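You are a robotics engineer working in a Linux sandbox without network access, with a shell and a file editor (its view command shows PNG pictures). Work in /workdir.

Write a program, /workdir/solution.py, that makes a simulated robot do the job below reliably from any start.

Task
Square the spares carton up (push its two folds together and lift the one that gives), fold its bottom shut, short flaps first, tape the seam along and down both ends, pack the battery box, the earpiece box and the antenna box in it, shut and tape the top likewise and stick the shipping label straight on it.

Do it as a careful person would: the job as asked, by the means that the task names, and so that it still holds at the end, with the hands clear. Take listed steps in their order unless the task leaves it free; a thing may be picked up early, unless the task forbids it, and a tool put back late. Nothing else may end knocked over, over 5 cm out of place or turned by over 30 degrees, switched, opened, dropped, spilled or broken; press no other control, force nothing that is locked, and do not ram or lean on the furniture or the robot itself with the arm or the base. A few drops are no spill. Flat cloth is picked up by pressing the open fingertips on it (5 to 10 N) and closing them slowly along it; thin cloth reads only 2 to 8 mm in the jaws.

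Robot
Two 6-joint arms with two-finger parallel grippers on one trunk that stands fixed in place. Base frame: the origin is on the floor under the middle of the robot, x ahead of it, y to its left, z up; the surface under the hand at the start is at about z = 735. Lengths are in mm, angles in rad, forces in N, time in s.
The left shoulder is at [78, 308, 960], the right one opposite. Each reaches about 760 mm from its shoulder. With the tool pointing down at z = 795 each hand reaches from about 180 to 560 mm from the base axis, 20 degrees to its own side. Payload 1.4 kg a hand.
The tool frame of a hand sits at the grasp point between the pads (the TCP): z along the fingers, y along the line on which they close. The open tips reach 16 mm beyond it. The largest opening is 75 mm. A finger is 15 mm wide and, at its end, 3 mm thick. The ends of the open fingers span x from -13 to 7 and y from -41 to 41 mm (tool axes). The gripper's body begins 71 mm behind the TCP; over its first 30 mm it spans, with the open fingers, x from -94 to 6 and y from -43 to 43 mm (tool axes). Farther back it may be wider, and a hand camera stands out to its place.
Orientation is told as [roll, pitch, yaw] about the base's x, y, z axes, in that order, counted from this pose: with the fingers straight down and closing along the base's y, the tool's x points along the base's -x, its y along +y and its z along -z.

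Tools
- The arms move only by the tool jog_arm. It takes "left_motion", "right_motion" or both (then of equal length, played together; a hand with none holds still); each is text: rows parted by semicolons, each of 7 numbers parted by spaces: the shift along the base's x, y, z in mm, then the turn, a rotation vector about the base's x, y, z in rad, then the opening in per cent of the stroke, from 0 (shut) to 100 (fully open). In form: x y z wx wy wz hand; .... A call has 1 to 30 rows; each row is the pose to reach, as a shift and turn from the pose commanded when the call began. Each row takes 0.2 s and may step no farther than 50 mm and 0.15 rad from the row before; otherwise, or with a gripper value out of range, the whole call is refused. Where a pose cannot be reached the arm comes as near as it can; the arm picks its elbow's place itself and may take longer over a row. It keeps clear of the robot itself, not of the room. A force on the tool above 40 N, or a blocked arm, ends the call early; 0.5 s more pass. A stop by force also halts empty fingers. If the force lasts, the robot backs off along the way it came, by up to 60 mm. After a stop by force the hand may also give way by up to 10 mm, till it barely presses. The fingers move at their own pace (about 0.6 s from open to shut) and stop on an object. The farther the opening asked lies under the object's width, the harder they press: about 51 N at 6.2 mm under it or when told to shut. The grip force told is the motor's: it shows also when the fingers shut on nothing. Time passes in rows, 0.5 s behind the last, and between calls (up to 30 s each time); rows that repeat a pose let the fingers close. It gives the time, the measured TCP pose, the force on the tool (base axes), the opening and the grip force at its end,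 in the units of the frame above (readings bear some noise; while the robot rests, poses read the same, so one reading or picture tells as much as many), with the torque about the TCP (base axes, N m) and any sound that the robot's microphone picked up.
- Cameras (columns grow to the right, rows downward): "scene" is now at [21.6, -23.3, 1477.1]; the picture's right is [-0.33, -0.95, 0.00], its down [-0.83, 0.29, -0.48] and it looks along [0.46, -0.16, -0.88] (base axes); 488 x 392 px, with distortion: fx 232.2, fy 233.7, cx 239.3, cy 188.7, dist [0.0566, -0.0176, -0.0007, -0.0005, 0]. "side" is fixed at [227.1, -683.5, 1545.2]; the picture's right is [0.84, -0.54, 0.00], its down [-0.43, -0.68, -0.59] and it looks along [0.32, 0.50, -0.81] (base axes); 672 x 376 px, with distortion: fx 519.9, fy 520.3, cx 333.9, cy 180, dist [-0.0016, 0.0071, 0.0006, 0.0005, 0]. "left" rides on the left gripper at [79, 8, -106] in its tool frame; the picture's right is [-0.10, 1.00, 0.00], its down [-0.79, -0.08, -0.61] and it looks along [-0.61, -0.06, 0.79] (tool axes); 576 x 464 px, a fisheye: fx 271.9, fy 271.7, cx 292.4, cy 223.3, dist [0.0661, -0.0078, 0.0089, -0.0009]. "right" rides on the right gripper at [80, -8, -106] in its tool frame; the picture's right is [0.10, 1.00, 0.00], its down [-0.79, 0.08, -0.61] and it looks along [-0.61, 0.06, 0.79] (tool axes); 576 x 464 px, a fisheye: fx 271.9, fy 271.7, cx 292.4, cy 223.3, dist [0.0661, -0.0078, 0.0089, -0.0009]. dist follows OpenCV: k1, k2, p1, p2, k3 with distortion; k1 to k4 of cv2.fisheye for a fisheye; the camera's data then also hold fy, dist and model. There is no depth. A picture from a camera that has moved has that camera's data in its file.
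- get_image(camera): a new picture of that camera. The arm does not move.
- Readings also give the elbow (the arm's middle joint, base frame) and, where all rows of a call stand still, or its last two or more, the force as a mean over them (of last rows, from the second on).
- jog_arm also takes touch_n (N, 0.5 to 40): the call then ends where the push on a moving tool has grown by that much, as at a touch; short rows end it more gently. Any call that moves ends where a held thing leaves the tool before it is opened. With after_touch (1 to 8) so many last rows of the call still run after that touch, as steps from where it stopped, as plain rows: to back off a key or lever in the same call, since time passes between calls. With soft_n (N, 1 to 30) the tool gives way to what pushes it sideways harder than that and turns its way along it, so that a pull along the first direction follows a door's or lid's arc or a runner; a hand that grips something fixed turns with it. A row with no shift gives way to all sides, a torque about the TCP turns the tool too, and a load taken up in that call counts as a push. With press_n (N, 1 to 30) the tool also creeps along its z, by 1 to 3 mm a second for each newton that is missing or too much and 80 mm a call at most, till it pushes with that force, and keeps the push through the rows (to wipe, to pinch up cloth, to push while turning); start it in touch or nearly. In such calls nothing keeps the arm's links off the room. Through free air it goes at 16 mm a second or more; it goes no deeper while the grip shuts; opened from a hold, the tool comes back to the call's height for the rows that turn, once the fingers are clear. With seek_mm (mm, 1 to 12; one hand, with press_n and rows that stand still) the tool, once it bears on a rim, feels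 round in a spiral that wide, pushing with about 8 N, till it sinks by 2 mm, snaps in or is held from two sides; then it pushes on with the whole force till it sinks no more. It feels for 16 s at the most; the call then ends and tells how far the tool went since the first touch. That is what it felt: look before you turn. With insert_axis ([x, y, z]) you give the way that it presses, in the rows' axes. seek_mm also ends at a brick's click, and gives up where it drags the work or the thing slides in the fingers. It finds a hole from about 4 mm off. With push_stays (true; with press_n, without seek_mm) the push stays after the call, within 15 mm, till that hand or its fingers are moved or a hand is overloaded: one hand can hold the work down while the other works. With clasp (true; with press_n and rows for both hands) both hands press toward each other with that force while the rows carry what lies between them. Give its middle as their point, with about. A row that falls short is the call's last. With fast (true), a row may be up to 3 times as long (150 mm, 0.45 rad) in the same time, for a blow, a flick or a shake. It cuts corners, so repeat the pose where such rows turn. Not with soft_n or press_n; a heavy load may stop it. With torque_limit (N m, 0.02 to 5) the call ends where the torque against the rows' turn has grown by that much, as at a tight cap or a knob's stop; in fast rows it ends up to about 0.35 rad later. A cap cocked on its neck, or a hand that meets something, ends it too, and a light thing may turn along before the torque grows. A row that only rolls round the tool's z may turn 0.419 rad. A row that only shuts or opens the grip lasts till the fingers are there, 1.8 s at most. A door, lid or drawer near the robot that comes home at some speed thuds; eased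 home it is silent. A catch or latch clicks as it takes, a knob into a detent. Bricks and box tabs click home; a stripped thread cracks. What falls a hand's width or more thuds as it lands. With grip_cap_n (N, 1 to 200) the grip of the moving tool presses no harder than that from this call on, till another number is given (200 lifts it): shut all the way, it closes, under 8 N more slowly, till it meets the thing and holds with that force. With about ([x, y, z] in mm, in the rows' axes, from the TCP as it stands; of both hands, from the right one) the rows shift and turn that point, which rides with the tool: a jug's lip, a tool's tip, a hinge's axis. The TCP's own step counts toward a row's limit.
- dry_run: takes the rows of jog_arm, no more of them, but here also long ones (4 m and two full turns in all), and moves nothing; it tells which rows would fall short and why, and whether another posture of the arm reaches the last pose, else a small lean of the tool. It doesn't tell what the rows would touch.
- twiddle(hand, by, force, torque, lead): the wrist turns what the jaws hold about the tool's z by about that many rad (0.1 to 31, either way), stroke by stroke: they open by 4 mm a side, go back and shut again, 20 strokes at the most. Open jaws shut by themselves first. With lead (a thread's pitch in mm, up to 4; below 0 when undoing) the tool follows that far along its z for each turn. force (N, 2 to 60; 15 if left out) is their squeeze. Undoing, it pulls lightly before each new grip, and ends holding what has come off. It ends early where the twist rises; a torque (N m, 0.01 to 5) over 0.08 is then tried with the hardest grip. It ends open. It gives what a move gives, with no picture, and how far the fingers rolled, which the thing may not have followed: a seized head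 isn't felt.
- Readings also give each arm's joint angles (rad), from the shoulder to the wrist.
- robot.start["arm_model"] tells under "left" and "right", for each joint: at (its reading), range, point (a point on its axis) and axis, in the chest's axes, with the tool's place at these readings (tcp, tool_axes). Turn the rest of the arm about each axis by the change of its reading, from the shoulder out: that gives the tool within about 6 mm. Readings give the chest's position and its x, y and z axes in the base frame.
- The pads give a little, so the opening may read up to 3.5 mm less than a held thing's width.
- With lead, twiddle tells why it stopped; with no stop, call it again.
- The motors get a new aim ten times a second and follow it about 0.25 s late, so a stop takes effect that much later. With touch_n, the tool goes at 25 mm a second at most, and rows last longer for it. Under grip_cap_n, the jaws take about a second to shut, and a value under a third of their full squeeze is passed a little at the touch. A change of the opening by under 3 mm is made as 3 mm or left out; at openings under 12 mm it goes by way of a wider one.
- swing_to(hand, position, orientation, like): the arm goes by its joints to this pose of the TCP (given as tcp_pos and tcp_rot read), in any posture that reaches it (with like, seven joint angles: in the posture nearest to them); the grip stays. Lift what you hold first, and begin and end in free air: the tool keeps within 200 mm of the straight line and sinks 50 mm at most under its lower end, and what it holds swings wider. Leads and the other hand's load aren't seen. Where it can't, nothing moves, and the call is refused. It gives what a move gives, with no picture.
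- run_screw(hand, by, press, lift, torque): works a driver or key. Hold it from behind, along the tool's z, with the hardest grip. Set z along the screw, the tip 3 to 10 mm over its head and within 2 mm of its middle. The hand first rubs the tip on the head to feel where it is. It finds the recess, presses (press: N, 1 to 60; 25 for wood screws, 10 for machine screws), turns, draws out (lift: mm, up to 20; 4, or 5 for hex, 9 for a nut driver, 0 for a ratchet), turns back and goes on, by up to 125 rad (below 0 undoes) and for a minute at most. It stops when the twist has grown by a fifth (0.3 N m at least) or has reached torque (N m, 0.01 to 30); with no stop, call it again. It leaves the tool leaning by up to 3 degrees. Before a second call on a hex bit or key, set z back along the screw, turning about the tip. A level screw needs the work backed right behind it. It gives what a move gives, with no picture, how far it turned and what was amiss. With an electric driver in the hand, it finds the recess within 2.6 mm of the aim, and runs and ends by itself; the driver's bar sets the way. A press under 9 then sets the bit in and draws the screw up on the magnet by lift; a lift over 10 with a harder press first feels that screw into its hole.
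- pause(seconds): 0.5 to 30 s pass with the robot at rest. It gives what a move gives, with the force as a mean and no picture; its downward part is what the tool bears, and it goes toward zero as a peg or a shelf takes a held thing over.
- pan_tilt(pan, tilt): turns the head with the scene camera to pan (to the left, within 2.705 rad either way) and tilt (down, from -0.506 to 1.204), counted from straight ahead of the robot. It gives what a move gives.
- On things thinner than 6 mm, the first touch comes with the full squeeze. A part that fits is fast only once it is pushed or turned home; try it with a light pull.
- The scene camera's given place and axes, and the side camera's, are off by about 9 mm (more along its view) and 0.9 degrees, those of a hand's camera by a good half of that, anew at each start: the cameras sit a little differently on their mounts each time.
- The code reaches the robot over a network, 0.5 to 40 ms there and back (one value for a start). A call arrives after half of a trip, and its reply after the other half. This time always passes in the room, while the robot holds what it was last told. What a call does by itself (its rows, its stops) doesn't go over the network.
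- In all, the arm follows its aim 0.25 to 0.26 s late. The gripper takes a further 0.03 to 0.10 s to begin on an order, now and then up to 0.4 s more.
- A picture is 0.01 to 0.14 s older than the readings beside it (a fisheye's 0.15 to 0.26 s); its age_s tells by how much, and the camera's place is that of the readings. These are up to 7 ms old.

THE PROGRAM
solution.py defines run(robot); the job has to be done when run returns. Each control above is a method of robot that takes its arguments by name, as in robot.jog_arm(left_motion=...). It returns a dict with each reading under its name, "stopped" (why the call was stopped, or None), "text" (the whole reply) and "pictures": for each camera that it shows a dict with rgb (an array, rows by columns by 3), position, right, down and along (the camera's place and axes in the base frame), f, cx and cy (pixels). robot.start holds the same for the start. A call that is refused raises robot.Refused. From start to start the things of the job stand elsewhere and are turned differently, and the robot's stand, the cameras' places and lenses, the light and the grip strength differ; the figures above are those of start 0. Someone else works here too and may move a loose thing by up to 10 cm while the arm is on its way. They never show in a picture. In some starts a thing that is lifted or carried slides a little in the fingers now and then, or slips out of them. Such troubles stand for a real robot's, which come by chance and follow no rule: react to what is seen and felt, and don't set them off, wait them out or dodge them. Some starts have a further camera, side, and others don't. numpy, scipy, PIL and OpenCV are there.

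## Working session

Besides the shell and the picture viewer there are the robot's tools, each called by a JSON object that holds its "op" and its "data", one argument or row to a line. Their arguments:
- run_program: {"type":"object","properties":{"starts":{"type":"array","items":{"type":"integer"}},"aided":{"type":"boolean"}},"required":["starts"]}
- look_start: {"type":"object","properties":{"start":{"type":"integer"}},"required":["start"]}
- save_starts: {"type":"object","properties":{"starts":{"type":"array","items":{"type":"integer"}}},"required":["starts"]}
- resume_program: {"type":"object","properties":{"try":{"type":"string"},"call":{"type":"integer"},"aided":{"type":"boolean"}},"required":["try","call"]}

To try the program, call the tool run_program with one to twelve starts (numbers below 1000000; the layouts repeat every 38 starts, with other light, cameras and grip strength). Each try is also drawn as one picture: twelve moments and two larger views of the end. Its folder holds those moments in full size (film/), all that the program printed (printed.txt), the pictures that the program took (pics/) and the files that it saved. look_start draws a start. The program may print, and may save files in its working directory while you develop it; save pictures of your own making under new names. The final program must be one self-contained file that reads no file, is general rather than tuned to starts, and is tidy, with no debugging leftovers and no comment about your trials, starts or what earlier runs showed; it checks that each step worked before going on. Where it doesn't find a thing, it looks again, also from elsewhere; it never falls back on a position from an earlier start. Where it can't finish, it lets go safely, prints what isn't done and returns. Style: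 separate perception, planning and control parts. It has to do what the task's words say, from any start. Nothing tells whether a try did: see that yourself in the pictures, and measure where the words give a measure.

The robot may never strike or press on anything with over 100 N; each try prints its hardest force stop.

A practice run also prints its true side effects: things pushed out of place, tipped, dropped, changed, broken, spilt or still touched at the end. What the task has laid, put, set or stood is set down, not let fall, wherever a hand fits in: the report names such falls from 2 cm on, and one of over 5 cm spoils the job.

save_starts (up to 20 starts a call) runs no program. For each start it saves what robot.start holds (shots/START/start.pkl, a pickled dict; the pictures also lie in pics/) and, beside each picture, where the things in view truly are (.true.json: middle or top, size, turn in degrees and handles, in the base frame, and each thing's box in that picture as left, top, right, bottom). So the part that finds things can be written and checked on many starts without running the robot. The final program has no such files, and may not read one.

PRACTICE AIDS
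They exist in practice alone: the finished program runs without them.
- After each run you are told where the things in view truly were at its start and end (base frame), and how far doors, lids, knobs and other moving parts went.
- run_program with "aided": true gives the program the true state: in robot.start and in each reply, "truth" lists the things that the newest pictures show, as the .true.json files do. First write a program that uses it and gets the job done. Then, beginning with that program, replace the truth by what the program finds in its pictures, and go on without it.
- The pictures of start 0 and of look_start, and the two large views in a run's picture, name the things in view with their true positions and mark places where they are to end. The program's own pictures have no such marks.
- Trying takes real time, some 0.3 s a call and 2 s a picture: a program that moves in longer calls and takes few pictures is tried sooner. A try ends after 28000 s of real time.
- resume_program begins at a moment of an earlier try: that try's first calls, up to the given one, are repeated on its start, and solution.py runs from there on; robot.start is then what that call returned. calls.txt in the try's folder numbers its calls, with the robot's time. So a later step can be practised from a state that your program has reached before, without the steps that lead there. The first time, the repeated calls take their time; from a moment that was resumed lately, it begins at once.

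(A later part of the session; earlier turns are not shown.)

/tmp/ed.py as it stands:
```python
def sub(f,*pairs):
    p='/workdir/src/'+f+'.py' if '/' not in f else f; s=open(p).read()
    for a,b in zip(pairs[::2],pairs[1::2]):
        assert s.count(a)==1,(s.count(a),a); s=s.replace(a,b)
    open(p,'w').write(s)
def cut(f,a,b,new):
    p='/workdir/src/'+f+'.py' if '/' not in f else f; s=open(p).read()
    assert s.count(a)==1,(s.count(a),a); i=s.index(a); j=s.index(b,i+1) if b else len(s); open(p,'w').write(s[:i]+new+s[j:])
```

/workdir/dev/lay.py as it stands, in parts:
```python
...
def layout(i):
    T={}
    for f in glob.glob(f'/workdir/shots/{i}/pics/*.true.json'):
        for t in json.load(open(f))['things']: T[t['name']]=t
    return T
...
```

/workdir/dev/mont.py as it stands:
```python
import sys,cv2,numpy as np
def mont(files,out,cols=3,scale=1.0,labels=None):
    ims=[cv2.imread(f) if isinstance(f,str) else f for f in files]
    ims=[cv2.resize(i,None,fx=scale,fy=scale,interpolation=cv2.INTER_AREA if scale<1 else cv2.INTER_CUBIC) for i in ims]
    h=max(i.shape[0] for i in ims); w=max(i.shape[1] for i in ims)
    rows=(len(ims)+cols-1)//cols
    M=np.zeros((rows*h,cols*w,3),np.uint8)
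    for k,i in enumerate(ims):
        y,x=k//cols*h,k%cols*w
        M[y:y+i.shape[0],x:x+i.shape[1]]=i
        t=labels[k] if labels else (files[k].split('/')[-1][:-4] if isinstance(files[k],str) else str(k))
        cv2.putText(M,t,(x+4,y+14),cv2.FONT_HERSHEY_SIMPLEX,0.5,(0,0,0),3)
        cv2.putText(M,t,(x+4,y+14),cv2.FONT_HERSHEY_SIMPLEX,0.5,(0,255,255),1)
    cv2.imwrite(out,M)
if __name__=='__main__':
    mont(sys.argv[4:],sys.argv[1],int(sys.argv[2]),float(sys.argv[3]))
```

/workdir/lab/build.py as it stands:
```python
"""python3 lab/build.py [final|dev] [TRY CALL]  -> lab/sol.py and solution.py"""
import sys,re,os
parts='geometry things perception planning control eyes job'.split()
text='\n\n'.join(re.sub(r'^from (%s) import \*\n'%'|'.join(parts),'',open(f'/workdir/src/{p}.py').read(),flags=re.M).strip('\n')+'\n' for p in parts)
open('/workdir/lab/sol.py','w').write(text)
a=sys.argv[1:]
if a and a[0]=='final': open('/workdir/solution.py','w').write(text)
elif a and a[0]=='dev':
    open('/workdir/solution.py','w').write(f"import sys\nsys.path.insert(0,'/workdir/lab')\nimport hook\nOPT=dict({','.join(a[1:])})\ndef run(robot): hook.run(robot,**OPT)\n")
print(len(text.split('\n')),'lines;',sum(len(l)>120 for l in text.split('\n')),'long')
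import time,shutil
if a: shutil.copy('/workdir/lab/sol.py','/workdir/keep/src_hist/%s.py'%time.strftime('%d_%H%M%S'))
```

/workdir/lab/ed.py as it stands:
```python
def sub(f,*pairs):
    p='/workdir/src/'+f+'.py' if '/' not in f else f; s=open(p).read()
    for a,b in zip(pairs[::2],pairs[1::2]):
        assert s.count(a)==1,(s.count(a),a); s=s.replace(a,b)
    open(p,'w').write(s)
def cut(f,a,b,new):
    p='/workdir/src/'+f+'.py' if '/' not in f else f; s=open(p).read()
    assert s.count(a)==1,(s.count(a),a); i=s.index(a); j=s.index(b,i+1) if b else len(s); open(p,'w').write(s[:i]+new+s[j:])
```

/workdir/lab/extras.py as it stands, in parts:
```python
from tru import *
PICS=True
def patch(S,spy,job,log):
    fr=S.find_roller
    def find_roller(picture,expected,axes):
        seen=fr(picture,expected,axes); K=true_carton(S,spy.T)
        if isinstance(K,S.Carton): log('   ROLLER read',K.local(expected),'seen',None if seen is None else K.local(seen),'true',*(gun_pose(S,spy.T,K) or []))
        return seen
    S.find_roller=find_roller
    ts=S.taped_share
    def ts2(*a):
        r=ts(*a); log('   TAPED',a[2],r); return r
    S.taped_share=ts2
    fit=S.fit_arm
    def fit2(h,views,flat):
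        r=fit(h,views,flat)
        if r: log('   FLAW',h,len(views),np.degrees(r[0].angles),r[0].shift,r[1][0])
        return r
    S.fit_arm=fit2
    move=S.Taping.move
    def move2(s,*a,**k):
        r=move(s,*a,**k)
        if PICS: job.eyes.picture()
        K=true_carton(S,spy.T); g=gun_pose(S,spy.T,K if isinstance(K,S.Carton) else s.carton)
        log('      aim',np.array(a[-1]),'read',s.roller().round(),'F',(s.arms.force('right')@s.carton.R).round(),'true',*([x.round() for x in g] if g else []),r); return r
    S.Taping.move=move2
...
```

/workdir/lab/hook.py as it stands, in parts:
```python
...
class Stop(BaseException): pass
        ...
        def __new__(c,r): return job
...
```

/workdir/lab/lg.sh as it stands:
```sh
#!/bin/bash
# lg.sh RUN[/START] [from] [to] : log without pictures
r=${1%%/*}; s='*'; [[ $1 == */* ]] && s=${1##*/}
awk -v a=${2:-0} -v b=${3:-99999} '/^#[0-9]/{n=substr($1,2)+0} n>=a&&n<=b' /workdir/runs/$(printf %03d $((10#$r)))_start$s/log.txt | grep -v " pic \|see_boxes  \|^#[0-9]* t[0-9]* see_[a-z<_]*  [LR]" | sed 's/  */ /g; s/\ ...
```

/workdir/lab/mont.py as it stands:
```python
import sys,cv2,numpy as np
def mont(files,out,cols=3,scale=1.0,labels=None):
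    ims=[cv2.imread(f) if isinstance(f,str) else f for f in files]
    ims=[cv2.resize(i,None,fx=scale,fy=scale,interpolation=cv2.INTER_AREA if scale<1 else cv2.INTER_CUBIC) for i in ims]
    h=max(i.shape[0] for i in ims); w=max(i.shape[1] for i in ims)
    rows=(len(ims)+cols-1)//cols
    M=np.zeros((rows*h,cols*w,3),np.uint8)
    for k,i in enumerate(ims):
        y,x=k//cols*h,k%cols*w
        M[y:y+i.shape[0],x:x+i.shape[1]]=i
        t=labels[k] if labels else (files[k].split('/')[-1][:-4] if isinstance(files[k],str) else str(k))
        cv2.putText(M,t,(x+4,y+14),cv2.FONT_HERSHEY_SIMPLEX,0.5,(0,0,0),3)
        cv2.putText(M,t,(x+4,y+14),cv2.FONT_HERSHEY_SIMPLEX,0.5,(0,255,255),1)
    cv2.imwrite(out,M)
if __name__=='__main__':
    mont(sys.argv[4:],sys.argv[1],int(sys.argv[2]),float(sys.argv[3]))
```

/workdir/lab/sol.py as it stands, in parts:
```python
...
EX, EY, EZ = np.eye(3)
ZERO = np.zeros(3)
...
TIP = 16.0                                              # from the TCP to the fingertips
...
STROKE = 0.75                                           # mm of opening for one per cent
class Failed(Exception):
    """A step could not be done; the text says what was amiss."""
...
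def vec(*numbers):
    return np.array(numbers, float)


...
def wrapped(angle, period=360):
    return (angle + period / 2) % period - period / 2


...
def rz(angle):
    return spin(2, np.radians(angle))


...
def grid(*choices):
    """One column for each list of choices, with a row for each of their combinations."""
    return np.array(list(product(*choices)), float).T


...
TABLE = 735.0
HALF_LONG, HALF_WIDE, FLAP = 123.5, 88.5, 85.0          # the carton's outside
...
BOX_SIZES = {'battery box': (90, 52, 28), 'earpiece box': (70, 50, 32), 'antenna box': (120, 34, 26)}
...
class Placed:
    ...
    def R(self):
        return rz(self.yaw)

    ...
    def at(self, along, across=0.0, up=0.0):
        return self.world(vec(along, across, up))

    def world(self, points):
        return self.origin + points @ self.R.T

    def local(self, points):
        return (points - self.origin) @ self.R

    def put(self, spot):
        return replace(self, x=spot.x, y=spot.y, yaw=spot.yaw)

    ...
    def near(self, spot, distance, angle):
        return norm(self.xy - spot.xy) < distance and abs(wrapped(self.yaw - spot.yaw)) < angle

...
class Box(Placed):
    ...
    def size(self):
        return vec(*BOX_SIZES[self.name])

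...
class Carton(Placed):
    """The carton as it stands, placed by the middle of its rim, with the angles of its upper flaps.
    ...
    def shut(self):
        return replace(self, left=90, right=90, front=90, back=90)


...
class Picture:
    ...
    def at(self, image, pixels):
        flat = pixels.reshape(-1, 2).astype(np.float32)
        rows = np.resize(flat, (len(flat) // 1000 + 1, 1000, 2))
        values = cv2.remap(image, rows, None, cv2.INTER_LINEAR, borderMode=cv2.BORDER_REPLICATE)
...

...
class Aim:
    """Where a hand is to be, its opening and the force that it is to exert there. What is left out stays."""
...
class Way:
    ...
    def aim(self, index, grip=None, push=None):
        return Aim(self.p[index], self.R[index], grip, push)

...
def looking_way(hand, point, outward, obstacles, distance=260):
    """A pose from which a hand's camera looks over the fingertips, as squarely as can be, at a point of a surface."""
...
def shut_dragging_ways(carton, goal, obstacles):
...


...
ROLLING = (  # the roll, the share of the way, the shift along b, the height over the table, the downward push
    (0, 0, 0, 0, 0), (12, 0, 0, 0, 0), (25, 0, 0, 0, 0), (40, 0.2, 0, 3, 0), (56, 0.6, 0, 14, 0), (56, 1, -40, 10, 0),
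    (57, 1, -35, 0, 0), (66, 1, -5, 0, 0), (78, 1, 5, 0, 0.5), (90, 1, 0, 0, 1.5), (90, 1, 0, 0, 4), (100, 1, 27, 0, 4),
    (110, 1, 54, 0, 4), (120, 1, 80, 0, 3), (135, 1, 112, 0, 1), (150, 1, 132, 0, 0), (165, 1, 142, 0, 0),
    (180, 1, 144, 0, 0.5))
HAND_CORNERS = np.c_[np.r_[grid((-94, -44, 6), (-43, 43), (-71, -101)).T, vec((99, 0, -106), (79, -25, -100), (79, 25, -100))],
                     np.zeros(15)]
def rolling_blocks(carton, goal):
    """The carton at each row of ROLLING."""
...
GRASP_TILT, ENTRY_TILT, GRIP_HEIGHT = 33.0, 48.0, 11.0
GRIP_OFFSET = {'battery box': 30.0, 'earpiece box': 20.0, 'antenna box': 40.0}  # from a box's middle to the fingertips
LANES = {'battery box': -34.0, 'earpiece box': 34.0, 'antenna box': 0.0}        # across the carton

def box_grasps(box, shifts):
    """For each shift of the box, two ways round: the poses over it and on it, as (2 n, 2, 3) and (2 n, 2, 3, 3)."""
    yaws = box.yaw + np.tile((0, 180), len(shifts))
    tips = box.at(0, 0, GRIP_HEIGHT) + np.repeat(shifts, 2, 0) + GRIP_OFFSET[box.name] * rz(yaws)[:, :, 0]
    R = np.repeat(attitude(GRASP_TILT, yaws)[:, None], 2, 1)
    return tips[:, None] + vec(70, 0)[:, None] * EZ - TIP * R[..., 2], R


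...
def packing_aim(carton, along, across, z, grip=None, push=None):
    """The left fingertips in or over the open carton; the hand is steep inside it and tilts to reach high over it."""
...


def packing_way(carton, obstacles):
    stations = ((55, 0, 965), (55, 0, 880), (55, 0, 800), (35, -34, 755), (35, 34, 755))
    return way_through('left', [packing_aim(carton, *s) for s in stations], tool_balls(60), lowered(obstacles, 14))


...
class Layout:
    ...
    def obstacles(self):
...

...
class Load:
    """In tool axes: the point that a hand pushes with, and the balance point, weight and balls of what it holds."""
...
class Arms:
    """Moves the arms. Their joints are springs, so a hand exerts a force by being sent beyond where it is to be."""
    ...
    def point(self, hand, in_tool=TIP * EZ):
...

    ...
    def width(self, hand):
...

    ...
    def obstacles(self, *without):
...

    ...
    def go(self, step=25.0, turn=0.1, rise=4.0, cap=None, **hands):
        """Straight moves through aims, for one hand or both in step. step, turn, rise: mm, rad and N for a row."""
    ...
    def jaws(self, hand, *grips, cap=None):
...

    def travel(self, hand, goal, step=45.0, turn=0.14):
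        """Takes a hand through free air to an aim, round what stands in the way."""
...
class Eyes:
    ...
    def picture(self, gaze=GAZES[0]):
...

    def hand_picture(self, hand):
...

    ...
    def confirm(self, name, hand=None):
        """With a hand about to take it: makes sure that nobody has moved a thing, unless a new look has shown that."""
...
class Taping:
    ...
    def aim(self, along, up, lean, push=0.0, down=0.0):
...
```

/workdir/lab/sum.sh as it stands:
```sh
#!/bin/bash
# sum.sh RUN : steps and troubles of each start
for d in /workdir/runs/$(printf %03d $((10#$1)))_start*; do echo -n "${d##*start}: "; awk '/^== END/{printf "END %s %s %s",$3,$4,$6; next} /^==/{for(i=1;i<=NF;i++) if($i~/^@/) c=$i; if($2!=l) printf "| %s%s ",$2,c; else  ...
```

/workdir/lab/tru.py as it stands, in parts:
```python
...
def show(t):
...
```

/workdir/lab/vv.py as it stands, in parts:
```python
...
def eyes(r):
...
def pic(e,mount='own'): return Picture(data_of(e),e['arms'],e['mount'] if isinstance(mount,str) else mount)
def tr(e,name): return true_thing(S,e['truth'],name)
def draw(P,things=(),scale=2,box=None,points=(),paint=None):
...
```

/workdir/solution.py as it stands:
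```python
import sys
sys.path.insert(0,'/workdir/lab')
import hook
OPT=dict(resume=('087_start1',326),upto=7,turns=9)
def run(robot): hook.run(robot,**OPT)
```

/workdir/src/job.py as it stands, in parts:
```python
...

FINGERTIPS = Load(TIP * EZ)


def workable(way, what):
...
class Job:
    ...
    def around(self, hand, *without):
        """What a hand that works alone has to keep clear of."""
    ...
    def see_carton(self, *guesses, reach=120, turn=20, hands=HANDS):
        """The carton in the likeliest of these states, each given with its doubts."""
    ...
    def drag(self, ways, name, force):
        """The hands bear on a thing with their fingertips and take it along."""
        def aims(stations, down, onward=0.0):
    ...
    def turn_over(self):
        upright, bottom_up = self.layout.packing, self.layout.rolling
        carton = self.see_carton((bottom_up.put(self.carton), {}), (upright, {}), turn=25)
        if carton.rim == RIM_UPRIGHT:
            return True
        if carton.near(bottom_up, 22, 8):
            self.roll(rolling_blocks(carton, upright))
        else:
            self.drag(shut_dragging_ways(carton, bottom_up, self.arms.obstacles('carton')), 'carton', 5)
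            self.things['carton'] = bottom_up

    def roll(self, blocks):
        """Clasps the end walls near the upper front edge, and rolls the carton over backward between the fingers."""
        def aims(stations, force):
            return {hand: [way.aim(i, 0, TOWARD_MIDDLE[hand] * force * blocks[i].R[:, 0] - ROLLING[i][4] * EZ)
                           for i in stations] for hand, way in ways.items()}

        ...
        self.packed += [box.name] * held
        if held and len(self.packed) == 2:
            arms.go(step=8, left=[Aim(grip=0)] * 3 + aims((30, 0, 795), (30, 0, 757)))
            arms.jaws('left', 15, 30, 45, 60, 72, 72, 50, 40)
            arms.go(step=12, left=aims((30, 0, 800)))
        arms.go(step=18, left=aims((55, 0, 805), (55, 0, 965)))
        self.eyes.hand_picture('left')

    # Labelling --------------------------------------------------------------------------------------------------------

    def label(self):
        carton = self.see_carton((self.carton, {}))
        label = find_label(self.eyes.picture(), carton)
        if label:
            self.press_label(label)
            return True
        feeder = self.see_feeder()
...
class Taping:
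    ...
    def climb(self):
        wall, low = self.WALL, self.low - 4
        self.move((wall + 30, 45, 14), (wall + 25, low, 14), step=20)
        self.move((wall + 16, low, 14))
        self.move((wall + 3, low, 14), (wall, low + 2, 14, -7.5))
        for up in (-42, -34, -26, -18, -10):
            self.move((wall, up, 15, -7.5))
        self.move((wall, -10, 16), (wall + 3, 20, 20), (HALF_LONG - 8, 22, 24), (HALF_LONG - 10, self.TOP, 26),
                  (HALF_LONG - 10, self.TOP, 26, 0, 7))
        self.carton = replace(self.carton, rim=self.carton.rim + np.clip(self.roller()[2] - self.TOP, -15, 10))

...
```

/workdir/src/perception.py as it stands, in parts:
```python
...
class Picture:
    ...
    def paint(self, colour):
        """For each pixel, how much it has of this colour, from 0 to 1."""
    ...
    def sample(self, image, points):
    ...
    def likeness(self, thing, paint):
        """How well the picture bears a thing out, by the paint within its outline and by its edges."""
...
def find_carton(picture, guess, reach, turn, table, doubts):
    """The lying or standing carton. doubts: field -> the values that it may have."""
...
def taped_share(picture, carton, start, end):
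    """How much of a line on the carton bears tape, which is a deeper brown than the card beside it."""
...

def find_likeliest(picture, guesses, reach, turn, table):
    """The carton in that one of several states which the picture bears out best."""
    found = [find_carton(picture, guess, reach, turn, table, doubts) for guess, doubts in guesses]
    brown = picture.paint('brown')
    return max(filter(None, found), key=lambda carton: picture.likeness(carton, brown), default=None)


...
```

View /tmp/v.png

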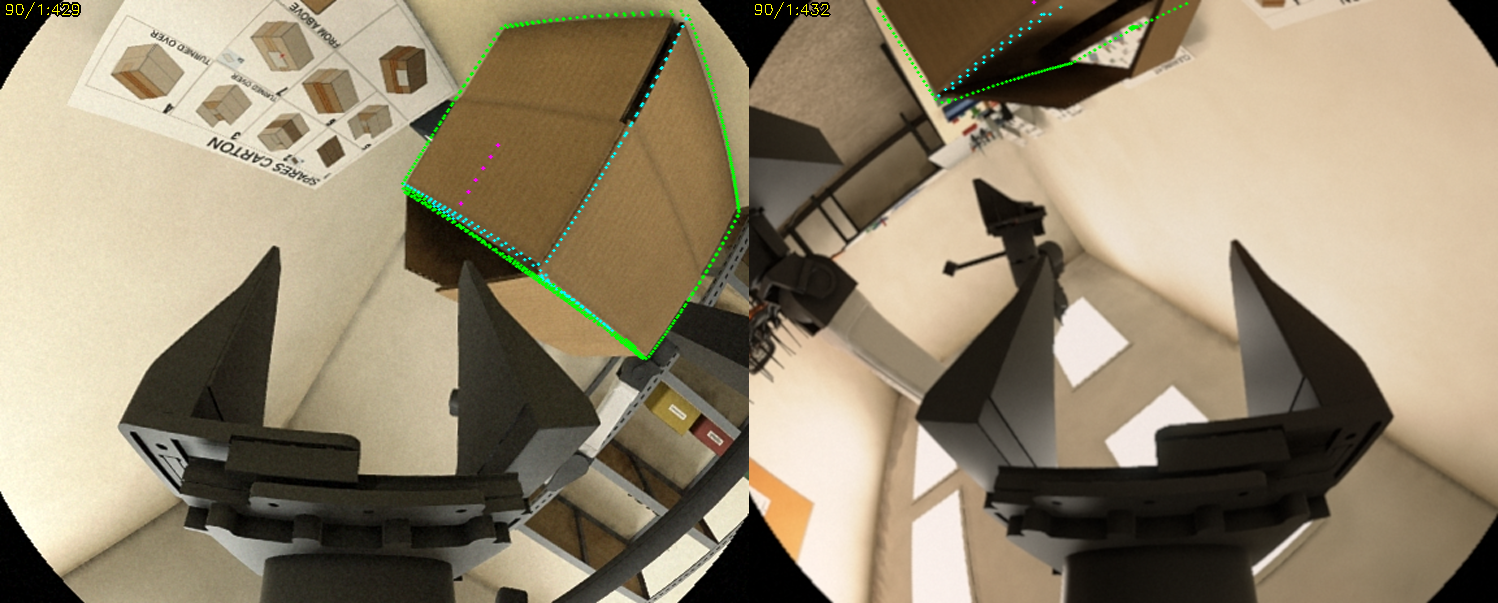

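```bash
cd /workdir; export OMP_NUM_THREADS=1 PYTHONPATH=$PYTHONPATH:lab:tmp; python3 - <<'E'
from vv import *
E=eyes('91/1')
L=[E[n] for n in (406,408)]
ims=[draw(pic(e),[],2.5 if e['cam']=='scene' else 1.6,(e['things']['carton'].origin,80 if e['cam']=='scene' else 130),[e['things']['carton'].at(k*123.5,0,-z) for z in(10,30,50) for k in[1 if e['cam']=='right' else -1]]) for e in L]
e=E[445]; ims.append(draw(pic(e),[],2.5,(vec(440,-120,850),80))); P=pic(e); K=replace(tr(e,'carton'),back=0)
print(P.likeness(K,P.paint('brown')),P.likeness(replace(K,rim=920).shut(),P.paint('brown')),find_carton(P,K,100,20,e['things']['table'],{}))
mont(ims,'/tmp/v.png',3,1,['']*3)
E
```

```text
3268.301 3237.8347 Carton(x=438.55953170011026, y=-104.92373370705188, yaw=-62.836606430314845, rim=836.0, skew=0.09501067070116975, left=2.692761478086072, right=0.6265264757885138, front=1.7232490962770317, back=0.12695265853500334)
```

View /tmp/v.png

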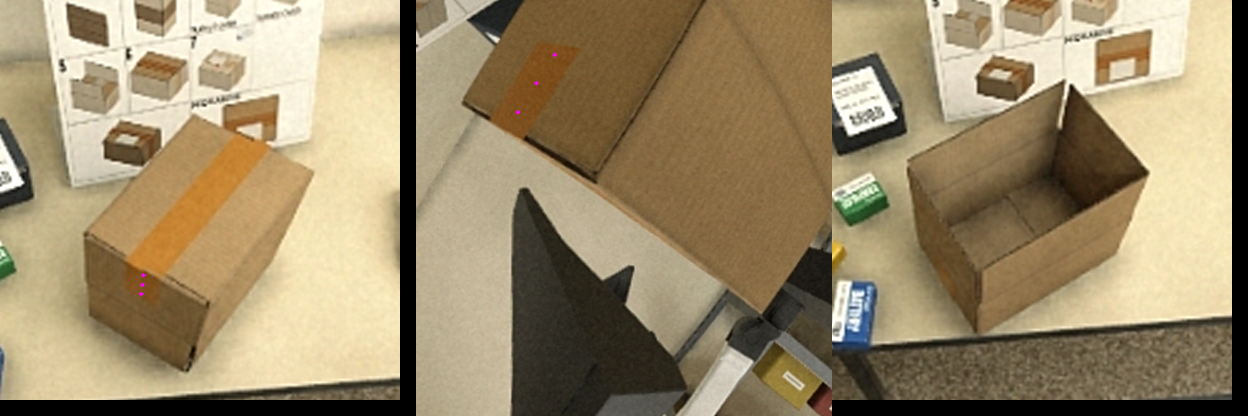

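```bash
cd /workdir; export OMP_NUM_THREADS=1 PYTHONPATH=$PYTHONPATH:lab:tmp; cat > tmp/e.py <<'E'
from ed import *
sub('perception','def find_likeliest','''def find_roll(picture, carton):
    """How far the carton is rolled over. Its outline stays the same, but its top is taped, then plain, then hollow."""
    if taped_share(picture, carton, (-100, 0, 4), (100, 0, 4)) > 0.7:
        return 0
    light = picture.sample(picture.light, carton.world(grid(range(-105, 106, 7), range(-70, 71, 7), [0]).T))
    return 180 if np.ptp(np.percentile(light, (5, 95))) > 0.3 else 90


def find_likeliest''')
cut('job',"""        upright, bottom_up = self.layout.packing""","""        def aims(stations, force)""",'''        upright, spot, first = self.layout.packing, self.layout.rolling, 0
        carton = self.see_carton((spot.put(self.carton), {}), turn=25)
        roll = find_roll(self.eyes.picture(), carton)
        if roll == 180:
            self.things['carton'] = upright.put(carton)
            return True
        if roll == 90:
            first, carton = ON_SIDE, replace(carton, rim=TABLE + 2 * HALF_WIDE - 4)
            spot = Carton(*rolling_blocks(spot, upright)[first].middle[:2], upright.yaw)
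            upright = Carton(*carton.world(spot.local(upright.origin))[:2], carton.yaw)
        if carton.near(spot, 22, 8):
            self.roll(rolling_blocks(carton, upright)[first:], [row[4] for row in ROLLING[first:]])
        else:
            self.drag(shut_dragging_ways(carton, spot, self.arms.obstacles('carton')), 'carton', 5)
            self.things['carton'] = carton.put(spot)

    def roll(self, blocks, downs):
        """Clasps the end walls near an upper edge, and rolls the carton over backward between the fingers."""
''')
sub('job',"ROLLING[i][4] * EZ","downs[i] * EZ","        for up in (-42, -34, -26, -18, -10):","        for up in (-32, -10):")
sub('planning',"HAND_CORNERS =","ON_SIDE = 9                                             # at this row the carton lies on its side\nHAND_CORNERS =")
sub('lab/extras.py',"PICS=True","PICS=False")
E
python3 tmp/e.py; python3 lab/build.py dev "resume=('091_start1',442)" upto=11 turns=24  "fine=(['put_box','take_box'],'left')"
```

```text
2584 lines; 22 long
```

{"op": "resume_program", "data": {
  "try": "091_start1",
  "call": 442,
  "aided": true
}}

```text
start 1: the program ran to its end; ended at 742 s after 39 calls; force stops 0; side effects: none; picture: runs/092_start1/film.png
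truly, at the start (base frame, mm): battery box middle [393.0, 47.0, 749.0], turned 164.0 degrees; spares carton inside top [483.0, -117.0, 823.0], turned -118.0 degrees; earpiece box middle [531.0, 100.0, 751.0], turned 120.0 degrees; antenna box middle [410.0, 171.0, 748.0], turned 145.0 degrees; shipping label middle [673.0, 112.0, 810.0], turned -71.0 degrees; spares carton back bottom flap middle [360.0, -244.0, 747.0], turned to 0.0 degrees (shut 90.0, open 0.0); spares carton front bottom flap middle [440.0, -94.0, 737.0], turned to 0.0 degrees (shut 90.0, open 0.0); spares carton left bottom flap middle [460.0, -65.0, 744.0], turned to 0.0 degrees (shut 90.0, open 0.0); spares carton right bottom flap middle [347.0, -277.0, 740.0], turned to -0.0 degrees (shut 90.0, open 0.0); spares carton back wall middle [443.0, -288.0, 747.0], turned to 178.0 degrees (shut 90.0, open 0.0); spares carton left wall middle [539.0, -107.0, 744.0], turned to 2.0 degrees (shut 90.0, open 0.0); spares carton right wall middle [426.0, -319.0, 740.0], turned to 2.0 degrees (shut 90.0, open 0.0); spares carton back top flap middle [525.0, -332.0, 747.0], turned to 0.0 degrees (shut 90.0, open 0.0); spares carton front top flap middle [605.0, -183.0, 737.0], turned to 0.0 degrees (shut 90.0, open 0.0); spares carton left top flap middle [619.0, -150.0, 744.0], turned to 0.0 degrees (shut 90.0, open 0.0); spares carton right top flap middle [505.0, -362.0, 740.0], turned to -0.0 degrees (shut 90.0, open 0.0)
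truly, at the end (base frame, mm): spares carton middle [497.0, -59.0, 787.0], turned -60.0 degrees; battery box middle [402.0, -121.0, 756.0], turned 117.0 degrees; spares carton inside top [422.0, -103.0, 743.0], turned -60.0 degrees; antenna box middle [409.0, 195.0, 748.0], turned 146.0 degrees; shipping label middle [673.0, 112.0, 810.0], turned -71.0 degrees; spares carton back wall middle [344.0, -142.0, 787.0], turned to 87.9 degrees (shut 90.0, open 0.0); spares carton back bottom flap middle [382.0, -120.0, 737.0], turned to 90.2 degrees (shut 90.0, open 0.0); spares carton right bottom flap middle [462.0, -168.0, 741.0], turned to 89.9 degrees (shut 90.0, open 0.0); spares carton right wall middle [482.0, -206.0, 787.0], turned to 92.1 degrees (shut 90.0, open 0.0); spares carton back top flap middle [344.0, -142.0, 881.0], turned to -0.1 degrees (shut 90.0, open 0.0); spares carton front bottom flap middle [460.0, -81.0, 737.0], turned to 90.2 degrees (shut 90.0, open 0.0); spares carton right top flap middle [482.0, -206.0, 877.0], turned to 0.0 degrees (shut 90.0, open 0.0); spares carton front top flap middle [497.0, -59.0, 881.0], turned to -0.2 degrees (shut 90.0, open 0.0); spares carton left bottom flap middle [380.0, -33.0, 741.0], turned to 89.9 degrees (shut 90.0, open 0.0); spares carton left top flap middle [359.0, 5.0, 877.0], turned to -0.1 degrees (shut 90.0, open 0.0); red tape gun middle [464.0, -601.0, 764.0], turned 36.0 degrees
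truly, parts that move: spares carton back bottom flap turns from 90 (shut) to 0 (open) degrees: 0 at the start, 0 to 90.3 on the way, 90.2 at the end; spares carton front bottom flap turns from 90 (shut) to 0 (open) degrees: 0 at the start, 0 to 90.3 on the way, 90.2 at the end; spares carton left bottom flap turns from 90 (shut) to 0 (open) degrees: 0 at the start, 0 to 90.2 on the way, 89.9 at the end; spares carton right bottom flap turns from 90 (shut) to 0 (open) degrees: -0 at the start, -0 to 90 on the way, 89.9 at the end; spares carton back wall turns from 90 (shut) to 0 (open) degrees: 178 at the start, 87.9 to 178 on the way, 87.9 at the end; spares carton left wall turns from 90 (shut) to 0 (open) degrees: 2 at the start, 2 to 92.1 on the way, 92 at the end; spares carton right wall turns from 90 (shut) to 0 (open) degrees: 2 at the start, 2 to 92.1 on the way, 92.1 at the end; spares carton back top flap turns from 90 (shut) to 0 (open) degrees: 0 at the start, -0.1 to 2.2 on the way, -0.1 at the end
            ~~~~~~~~~~^^^^^^^^^^^^^^
  File "/workdir/lab/sol.py", line 1989, in repeat
    if step():
       ~~~~^^
  File "/workdir/lab/hook.py", line 92, in g
    log('== %d %s @%d t%.0f cpu%.0f real%.0f'%(i,what,spy.n,spy.t,time.process_time(),time.time()-t0)); return step()
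                                                                                                               ~~~~^^
  File "/workdir/lab/sol.py", line 2404, in pack
    self.put_box(box, carton)
    ~~~~~~~~~~~~^^^^^^^^^^^^^
  File "/workdir/lab/sol.py", line 2432, in put_box
    self.packed += [box.name] * held
                   ~~~~~~~~~~~^~~~~~
TypeError: can't multiply sequence by non-int of type 'numpy.bool'
```

```bash
cd /workdir; lab/sum.sh 92
```

```text
1: | 6@442 | 7@446 [TypeError: can't multiply sequence by non-int of type 'numpy.bool'] END @480 t739 real46
```

```bash
cd /workdir; export OMP_NUM_THREADS=1 PYTHONPATH=$PYTHONPATH:lab:tmp; python3 - <<'E'
from vv import *
E=eyes('92/1'); ims=[];lab=[]
for n,e in E.items():
    if e['cam']!='left': continue
    A=Arms.__new__(Arms); A.state=e['state']; P=pic(e); t=e['truth'].get('battery box'); K=tr(e,'carton')
    print(n,A.point('left').round(),A.width('left'),t and (t['centre'],t['yaw'],t.get('tilt')),show(K)[:16])
    if n in(457,461,467,471,475,479): ims.append(draw(P,[tr(e,'battery box')],1,(130,20,470,400))); lab.append(str(n))
mont(ims,'/tmp/v.png',6,1,lab)
E
```

```text
452 [375. 133. 818.] 74.6 ([343.0, 135.0, 749.0], 172.0, 0) 436 -106 -62.0 U
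454 [376. 133. 747.] 74.6 ([343.0, 135.0, 749.0], 172.0, 0) 436 -106 -62.0 U
457 [370. 136. 810.] 52.3 ([337.0, 140.0, 813.0], 173.0, 1) 436 -106 -62.0 U
460 [ 462. -148.  872.] 52.3 ([443.0, -121.0, 869.0], 118.0, 6) 436 -106 -62.0 U
462 [ 461. -148.  793.] 52.3 ([442.0, -120.0, 794.0], 118.0, 1) 436 -106 -62.0 U
464 [ 422. -147.  784.] 52.3 ([404.0, -118.0, 784.0], 118.0, 1) 422 -98 -58.0 U 
466 [ 422. -147.  757.] 52.3 ([404.0, -119.0, 757.0], 118.0, 1) 422 -98 -58.0 U 
468 [ 424. -146.  755.] 52.3 ([404.0, -119.0, 756.0], 118.0, 0) 422 -98 -58.0 U 
470 [ 423. -148.  756.] 61.2 ([402.0, -121.0, 756.0], 117.0, 0) 420 -100 -60.0 U
472 [ 423. -148.  756.] 61.2 ([402.0, -121.0, 756.0], 117.0, 0) 420 -100 -60.0 U
474 [ 423. -148.  756.] 61.2 ([402.0, -121.0, 756.0], 117.0, 0) 420 -100 -60.0 U
476 [ 423. -148.  756.] 61.2 ([402.0, -121.0, 756.0], 117.0, 0) 420 -100 -60.0 U
478 [ 425. -150.  754.] 61.2 ([402.0, -121.0, 756.0], 117.0, 0) 420 -100 -60.0 U
480 [ 424. -149.  795.] 61.2 ([402.0, -121.0, 756.0], 117.0, 0) 420 -100 -60.0 U
```

View /tmp/v.png

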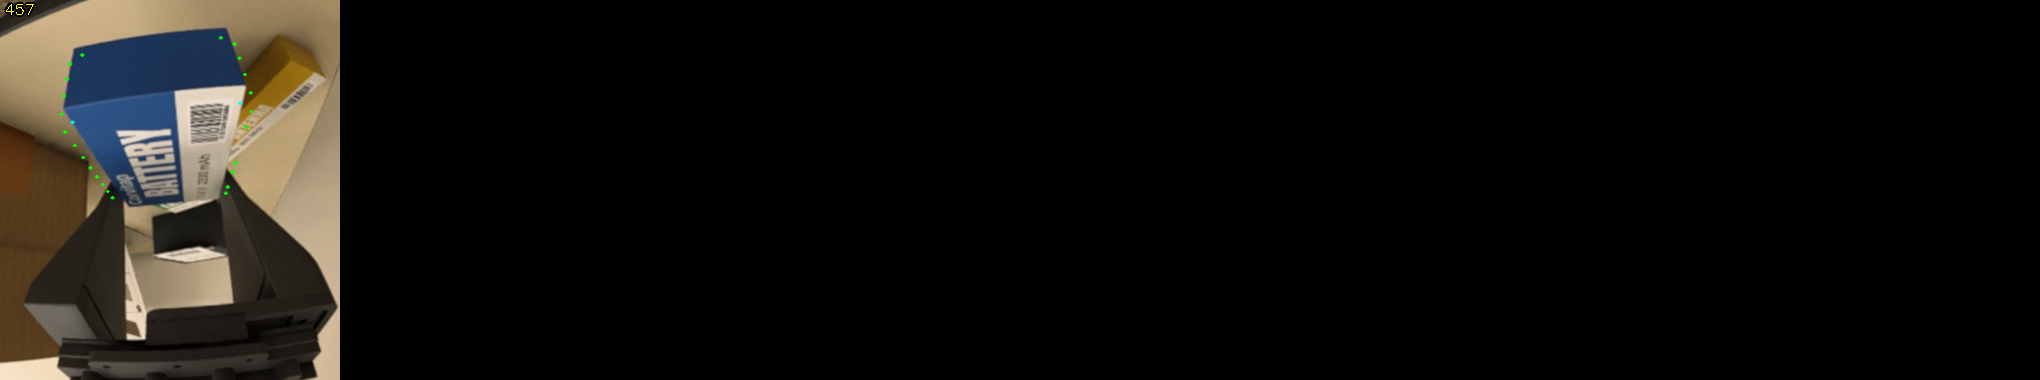

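```bash
cd /workdir; export OMP_NUM_THREADS=1 PYTHONPATH=$PYTHONPATH:lab:tmp; cat > tmp/e.py <<'E'
from ed import *
cut('planning',"GRIP_OFFSET = {","LANES = {","""FROM_END, NEAREST = 15.0, 52.0      # the fingertips from a box's end; along the carton, with room for the hand's camera
""")
sub('planning',"GRIP_OFFSET[box.name] * rz(yaws)","(box.size[0] / 2 - FROM_END) * rz(yaws)","(35, -34, 755), (35, 34, 755)","(55, -34, 755), (55, 34, 755)")
cut('job',"        self.put_box(box, carton)\n","    # Labelling",'''        self.put_box(box, carton)
        self.look_inside()

    def take_box(self, box, way):
        arms, (length, width, height) = self.arms, box.size
        arms.travel('left', way.aim(0, min(100, (width + 26) / STROKE)))
        self.eyes.confirm(box.name, 'left')
        arms.go(step=12, left=way.aim(1))
        arms.jaws('left', *[0] * 8, cap=BOX_SQUEEZE)
        self.check_box(box)
        middles = box.world(grid((15 - length / 2, 0, length / 2 - 15), [0], [height / 2]).T)
        arms.loads['left'] = Load(balls=np.c_[(middles - way.p[1]) @ way.R[1], [width / 2 + 3] * 3])
        del self.things[box.name]
        arms.go(step=15, left=way.aim(0))
        self.check_box(box)

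    def check_box(self, box):
        if abs(self.arms.width('left') - box.size[1]) > 10:
            raise Failed(f'the {box.name} is not between the fingers')

    def put_box(self, box, carton):
        """Sets a box on the floor and, gripped anew at its end, draws it to the middle, clear of the short flaps."""
        def aims(*stations):
            return [packing_aim(carton, NEAREST + along, *rest) for along, *rest in stations]

        arms, (length, width, _), lane = self.arms, box.size, LANES[box.name]
        arms.travel('left', *aims((3, 0, 965)))
        self.check_box(box)
        arms.go(step=15, left=aims((3, 0, 880), (3, 0, 800)))
        for lane in lane + vec(0, 9, -9):
            arms.go(step=8, left=aims((0, lane, 795, None, ZERO), (0, lane, 760), (0, lane, 753, None, -1.5 * EZ)))
            if arms.point('left')[2] < 768:
                break
        arms.loads['left'], loose = Load(), [Aim(grip=(width + 9) / STROKE)] * 4
        back = min(13, NEAREST + FROM_END - length / 2)
        arms.go(step=6, left=loose + aims((back + 2, lane, 757, None, ZERO)) + [Aim()] * 2 + [Aim(grip=0)] * 5
                + aims((-2, lane, 759)) + [Aim()] * 2 + loose)
        arms.go(step=12, cap=200, left=aims((0, lane, 800)))
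        if len(self.packed) == 1:
            arms.go(step=8, left=[Aim(grip=0)] * 3 + aims((-4, 0, 795), (-4, 0, 757)))
            arms.jaws('left', 15, 30, 45, 60, 72, 72, 50, 40)
            arms.go(step=12, left=aims((-4, 0, 800)))
        arms.go(step=18, left=aims((3, 0, 805), (3, 0, 965)))

    def look_inside(self):
        way = looking_way('left', self.carton.at(0, 0, -75), EZ, self.around('left'), 320)
        self.arms.travel('left', workable(way, 'look into the carton').aim(0, 100))
        picture = self.eyes.hand_picture('left')
        self.packed = [name for name in BOX_SIZES if is_inside(picture, self.carton, name)]

''')
sub('job',"FINGERTIPS = Load(TIP * EZ)\n","FINGERTIPS = Load(TIP * EZ)\nBOX_SQUEEZE = 12.0\n")
sub('perception','def find_likeliest','''def is_inside(picture, carton, name):
    """Whether the carton's floor shows enough of a box's colour."""
    points = carton.world(grid(range(-110, 111, 4), range(-80, 81, 4), [TABLE + 35 - carton.rim]).T)
    return 16 * picture.sample(picture.paint(name), points).sum() > 0.15 * np.prod(BOX_SIZES[name][:2])


def find_likeliest''')
sub('lab/extras.py',"    fit=S.fit_arm","""    ins=S.is_inside
    def ins2(P,K,name):
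        r=ins(P,K,name); t=spy.T.get(name); l=t and K.local(np.array(t['centre'])); true=bool(t and (abs(l[:2])<[115,85]).all())
        log('   INSIDE' if r==true else '!! INSIDE WRONG',name,r,l,t and (round(S.wrapped(t['yaw']-K.yaw,180)),t['tilt'])); return true if spy.T else r
    S.is_inside=ins2
    fit=S.fit_arm""")
E
python3 tmp/e.py; python3 lab/build.py dev "resume=('091_start1',442)" upto=11 turns=26
```

```text
2605 lines; 22 long
```

{"op": "resume_program", "data": {
  "try": "091_start1",
  "call": 442,
  "aided": true
}}

```text
start 1: the program ran to its end; ended at 1161 s after 210 calls; force stops 0; side effects: none; picture: runs/093_start1/film.png
truly, at the start (base frame, mm): battery box middle [393.0, 47.0, 749.0], turned 164.0 degrees; spares carton inside top [483.0, -117.0, 823.0], turned -118.0 degrees; earpiece box middle [531.0, 100.0, 751.0], turned 120.0 degrees; antenna box middle [410.0, 171.0, 748.0], turned 145.0 degrees; shipping label middle [673.0, 112.0, 810.0], turned -71.0 degrees; spares carton back bottom flap middle [360.0, -244.0, 747.0], turned to 0.0 degrees (shut 90.0, open 0.0); spares carton front bottom flap middle [440.0, -94.0, 737.0], turned to 0.0 degrees (shut 90.0, open 0.0); spares carton left bottom flap middle [460.0, -65.0, 744.0], turned to 0.0 degrees (shut 90.0, open 0.0); spares carton right bottom flap middle [347.0, -277.0, 740.0], turned to -0.0 degrees (shut 90.0, open 0.0); spares carton back wall middle [443.0, -288.0, 747.0], turned to 178.0 degrees (shut 90.0, open 0.0); spares carton left wall middle [539.0, -107.0, 744.0], turned to 2.0 degrees (shut 90.0, open 0.0); spares carton right wall middle [426.0, -319.0, 740.0], turned to 2.0 degrees (shut 90.0, open 0.0); spares carton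 back top flap middle [525.0, -332.0, 747.0], turned to 0.0 degrees (shut 90.0, open 0.0); spares carton front top flap middle [605.0, -183.0, 737.0], turned to 0.0 degrees (shut 90.0, open 0.0); spares carton left top flap middle [619.0, -150.0, 744.0], turned to 0.0 degrees (shut 90.0, open 0.0); spares carton right top flap middle [505.0, -362.0, 740.0], turned to -0.0 degrees (shut 90.0, open 0.0)
truly, at the end (base frame, mm): spares carton middle [544.0, -101.0, 787.0], turned -43.0 degrees; shipping label middle [516.0, -129.0, 840.0], turned -134.0 degrees; red tape gun middle [527.0, -520.0, 764.0], turned 3.0 degrees; spares carton back wall middle [421.0, -224.0, 787.0], turned to 88.0 degrees (shut 90.0, open 0.0); spares carton back top flap middle [450.0, -192.0, 838.0], turned to 90.2 degrees (shut 90.0, open 0.0); spares carton right top flap middle [541.0, -215.0, 831.0], turned to 93.6 degrees (shut 90.0, open 0.0)
truly, parts that move: spares carton back bottom flap turns from 90 (shut) to 0 (open) degrees: 0 at the start, 0 to 90.2 on the way, 90 at the end; spares carton front bottom flap turns from 90 (shut) to 0 (open) degrees: 0 at the start, 0 to 90.2 on the way, 90 at the end; spares carton left bottom flap turns from 90 (shut) to 0 (open) degrees: 0 at the start, 0 to 90 on the way, 89.7 at the end; spares carton right bottom flap turns from 90 (shut) to 0 (open) degrees: -0 at the start, -0 to 90 on the way, 89.7 at the end; spares carton back wall turns from 90 (shut) to 0 (open) degrees: 178 at the start, 87.9 to 178 on the way, 88 at the end; spares carton left wall turns from 90 (shut) to 0 (open) degrees: 2 at the start, 2 to 92.1 on the way, 92 at the end; spares carton right wall turns from 90 (shut) to 0 (open) degrees: 2 at the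 start, 2 to 92.1 on the way, 92 at the end; spares carton back top flap turns from 90 (shut) to 0 (open) degrees: 0 at the start, -3.6 to 90.3 on the way, 90.2 at the end
#456 Trouble: the battery box is not between the fingers.
```

```bash
cd /workdir; lab/sum.sh 93; lab/lg.sh 93 | grep "INSIDE\|SEE carton\|^==" | cut -c1-120 | grep -v "^== 7\|False"
```

```text
1: | 6@442 | 7@446 [the battery box is not between the fingers.] @459 [INSIDE WRONG battery box False [  2.5 -40.6 -81. ] (1, 3)] @478 [INSIDE WRONG battery box False [ 10.  -50.4 -81. ] (-13, 3)] @498 [INSIDE WRONG battery box False [ 10.9 -55.6 -81. ] (-10, 3)] @514 | 8@514 @524 @534 @542 @551 @560 | 9@562 @609 | 10@614 @628 | 11@639 @649 END @651 t1158 real533
== 6 turn the carton over @442 t0 cpu0 real0
 SEE carton 439 -105 -62.5 B sk-1.5 LRFB 90 90 90 91 | true 438 -110 -62.0 U sk2.1 LRFB 0 0 1 ?
 SEE carton 439 -105 -62.3 U sk-1.6 LRFB 2 1 1 0 | true 438 -110 -62.0 U sk2.1 LRFB 0 0 1 ?
 SEE carton 439 -105 -62.0 U sk-2.4 LRFB 1 1 1 0 | true 438 -110 -62.0 U sk2.1 LRFB 0 0 1 ?
 SEE carton 430 -102 -63.6 U sk-2.7 LRFB 2 0 1 -0 | true 428 -107 -64.0 U sk2.0 LRFB 1 0 -0 ?
 INSIDE earpiece box True [10.1 48.9 -79. ] (17, 3)
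 SEE carton 433 -101 -64.2 U sk-2.7 LRFB 1 1 0 -0 | true 432 -106 -65.0 U sk2.0 LRFB 0 0 -0 ?
 INSIDE earpiece box True [9.1 48.6 -79. ] (13, 3)
 INSIDE antenna box True [-3.6 -5.3 -81. ] (-1, 0)
== 8 fold the top shut @514 t848 cpu6 real134
 SEE carton 433 -101 -64.2 U sk-2.7 LRFB 1 1 0 -0 | true 432 -106 -65.0 U sk2.0 LRFB 0 0 -0 ?
== 8 fold the top shut @524 t881 cpu7 real166
 SEE carton 435 -104 -65.2 U sk-2.6 LRFB 2 98 2 -0 | true 434 -110 -65.0 U sk2.0 LRFB 0 94 -0 ?
== 8 fold the top shut @534 t917 cpu9 real205
 SEE carton 434 -103 -65.1 U sk-2.6 LRFB 80 99 2 -0 | true 434 -109 -65.0 U sk2.0 LRFB ? 94 -0 ?
== 8 fold the top shut @542 t935 cpu11 real224
 SEE carton 480 -162 -43.5 U sk-2.9 LRFB 77 97 0 0 | true 478 -164 -44.0 U sk2.0 LRFB ? 94 -0 ?
== 8 fold the top shut @551 t956 cpu12 real244
 SEE carton 480 -162 -43.5 U sk-3.1 LRFB 75 98 1 47 | true 478 -164 -44.0 U sk2.0 LRFB ? 94 -0 ?
== 8 fold the top shut @560 t978 cpu14 real267
 SEE carton 485 -163 -44.1 U sk-3.3 LRFB 75 98 54 47 | true 482 -165 -44.0 U sk0.0 LRFB ? 94 52 ?
== 9 tape the top @562 t981 cpu14 real269
 SEE carton 485 -163 -44.0 U sk-3.3 LRFB 75 99 54 47 | true 482 -165 -44.0 U sk0.0 LRFB ? 94 52 ?
== 9 tape the top @609 t1069 cpu18 real425
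 SEE carton 486 -160 -42.8 U sk-3.2 LRFB 90 90 90 90 | true 482 -162 -43.0 U sk0.0 LRFB ? 94 90 ?
== 10 stick the label on @614 t1077 cpu18 real432
 SEE carton 486 -161 -42.8 U sk-3.1 LRFB 79 90 85 90 | true 482 -162 -43.0 U sk0.0 LRFB ? 94 90 ?
== 10 stick the label on @628 t1117 cpu20 real495
 SEE carton 485 -160 -42.7 U sk-3.1 LRFB 75 89 84 91 | true 482 -162 -43.0 U sk0.0 LRFB ? 94 90 ?
== 11 put the tape gun back @639 t1141 cpu21 real516
== 11 put the tape gun back @649 t1156 cpu21 real530
== END @651 t1158 cpu21 real533
```

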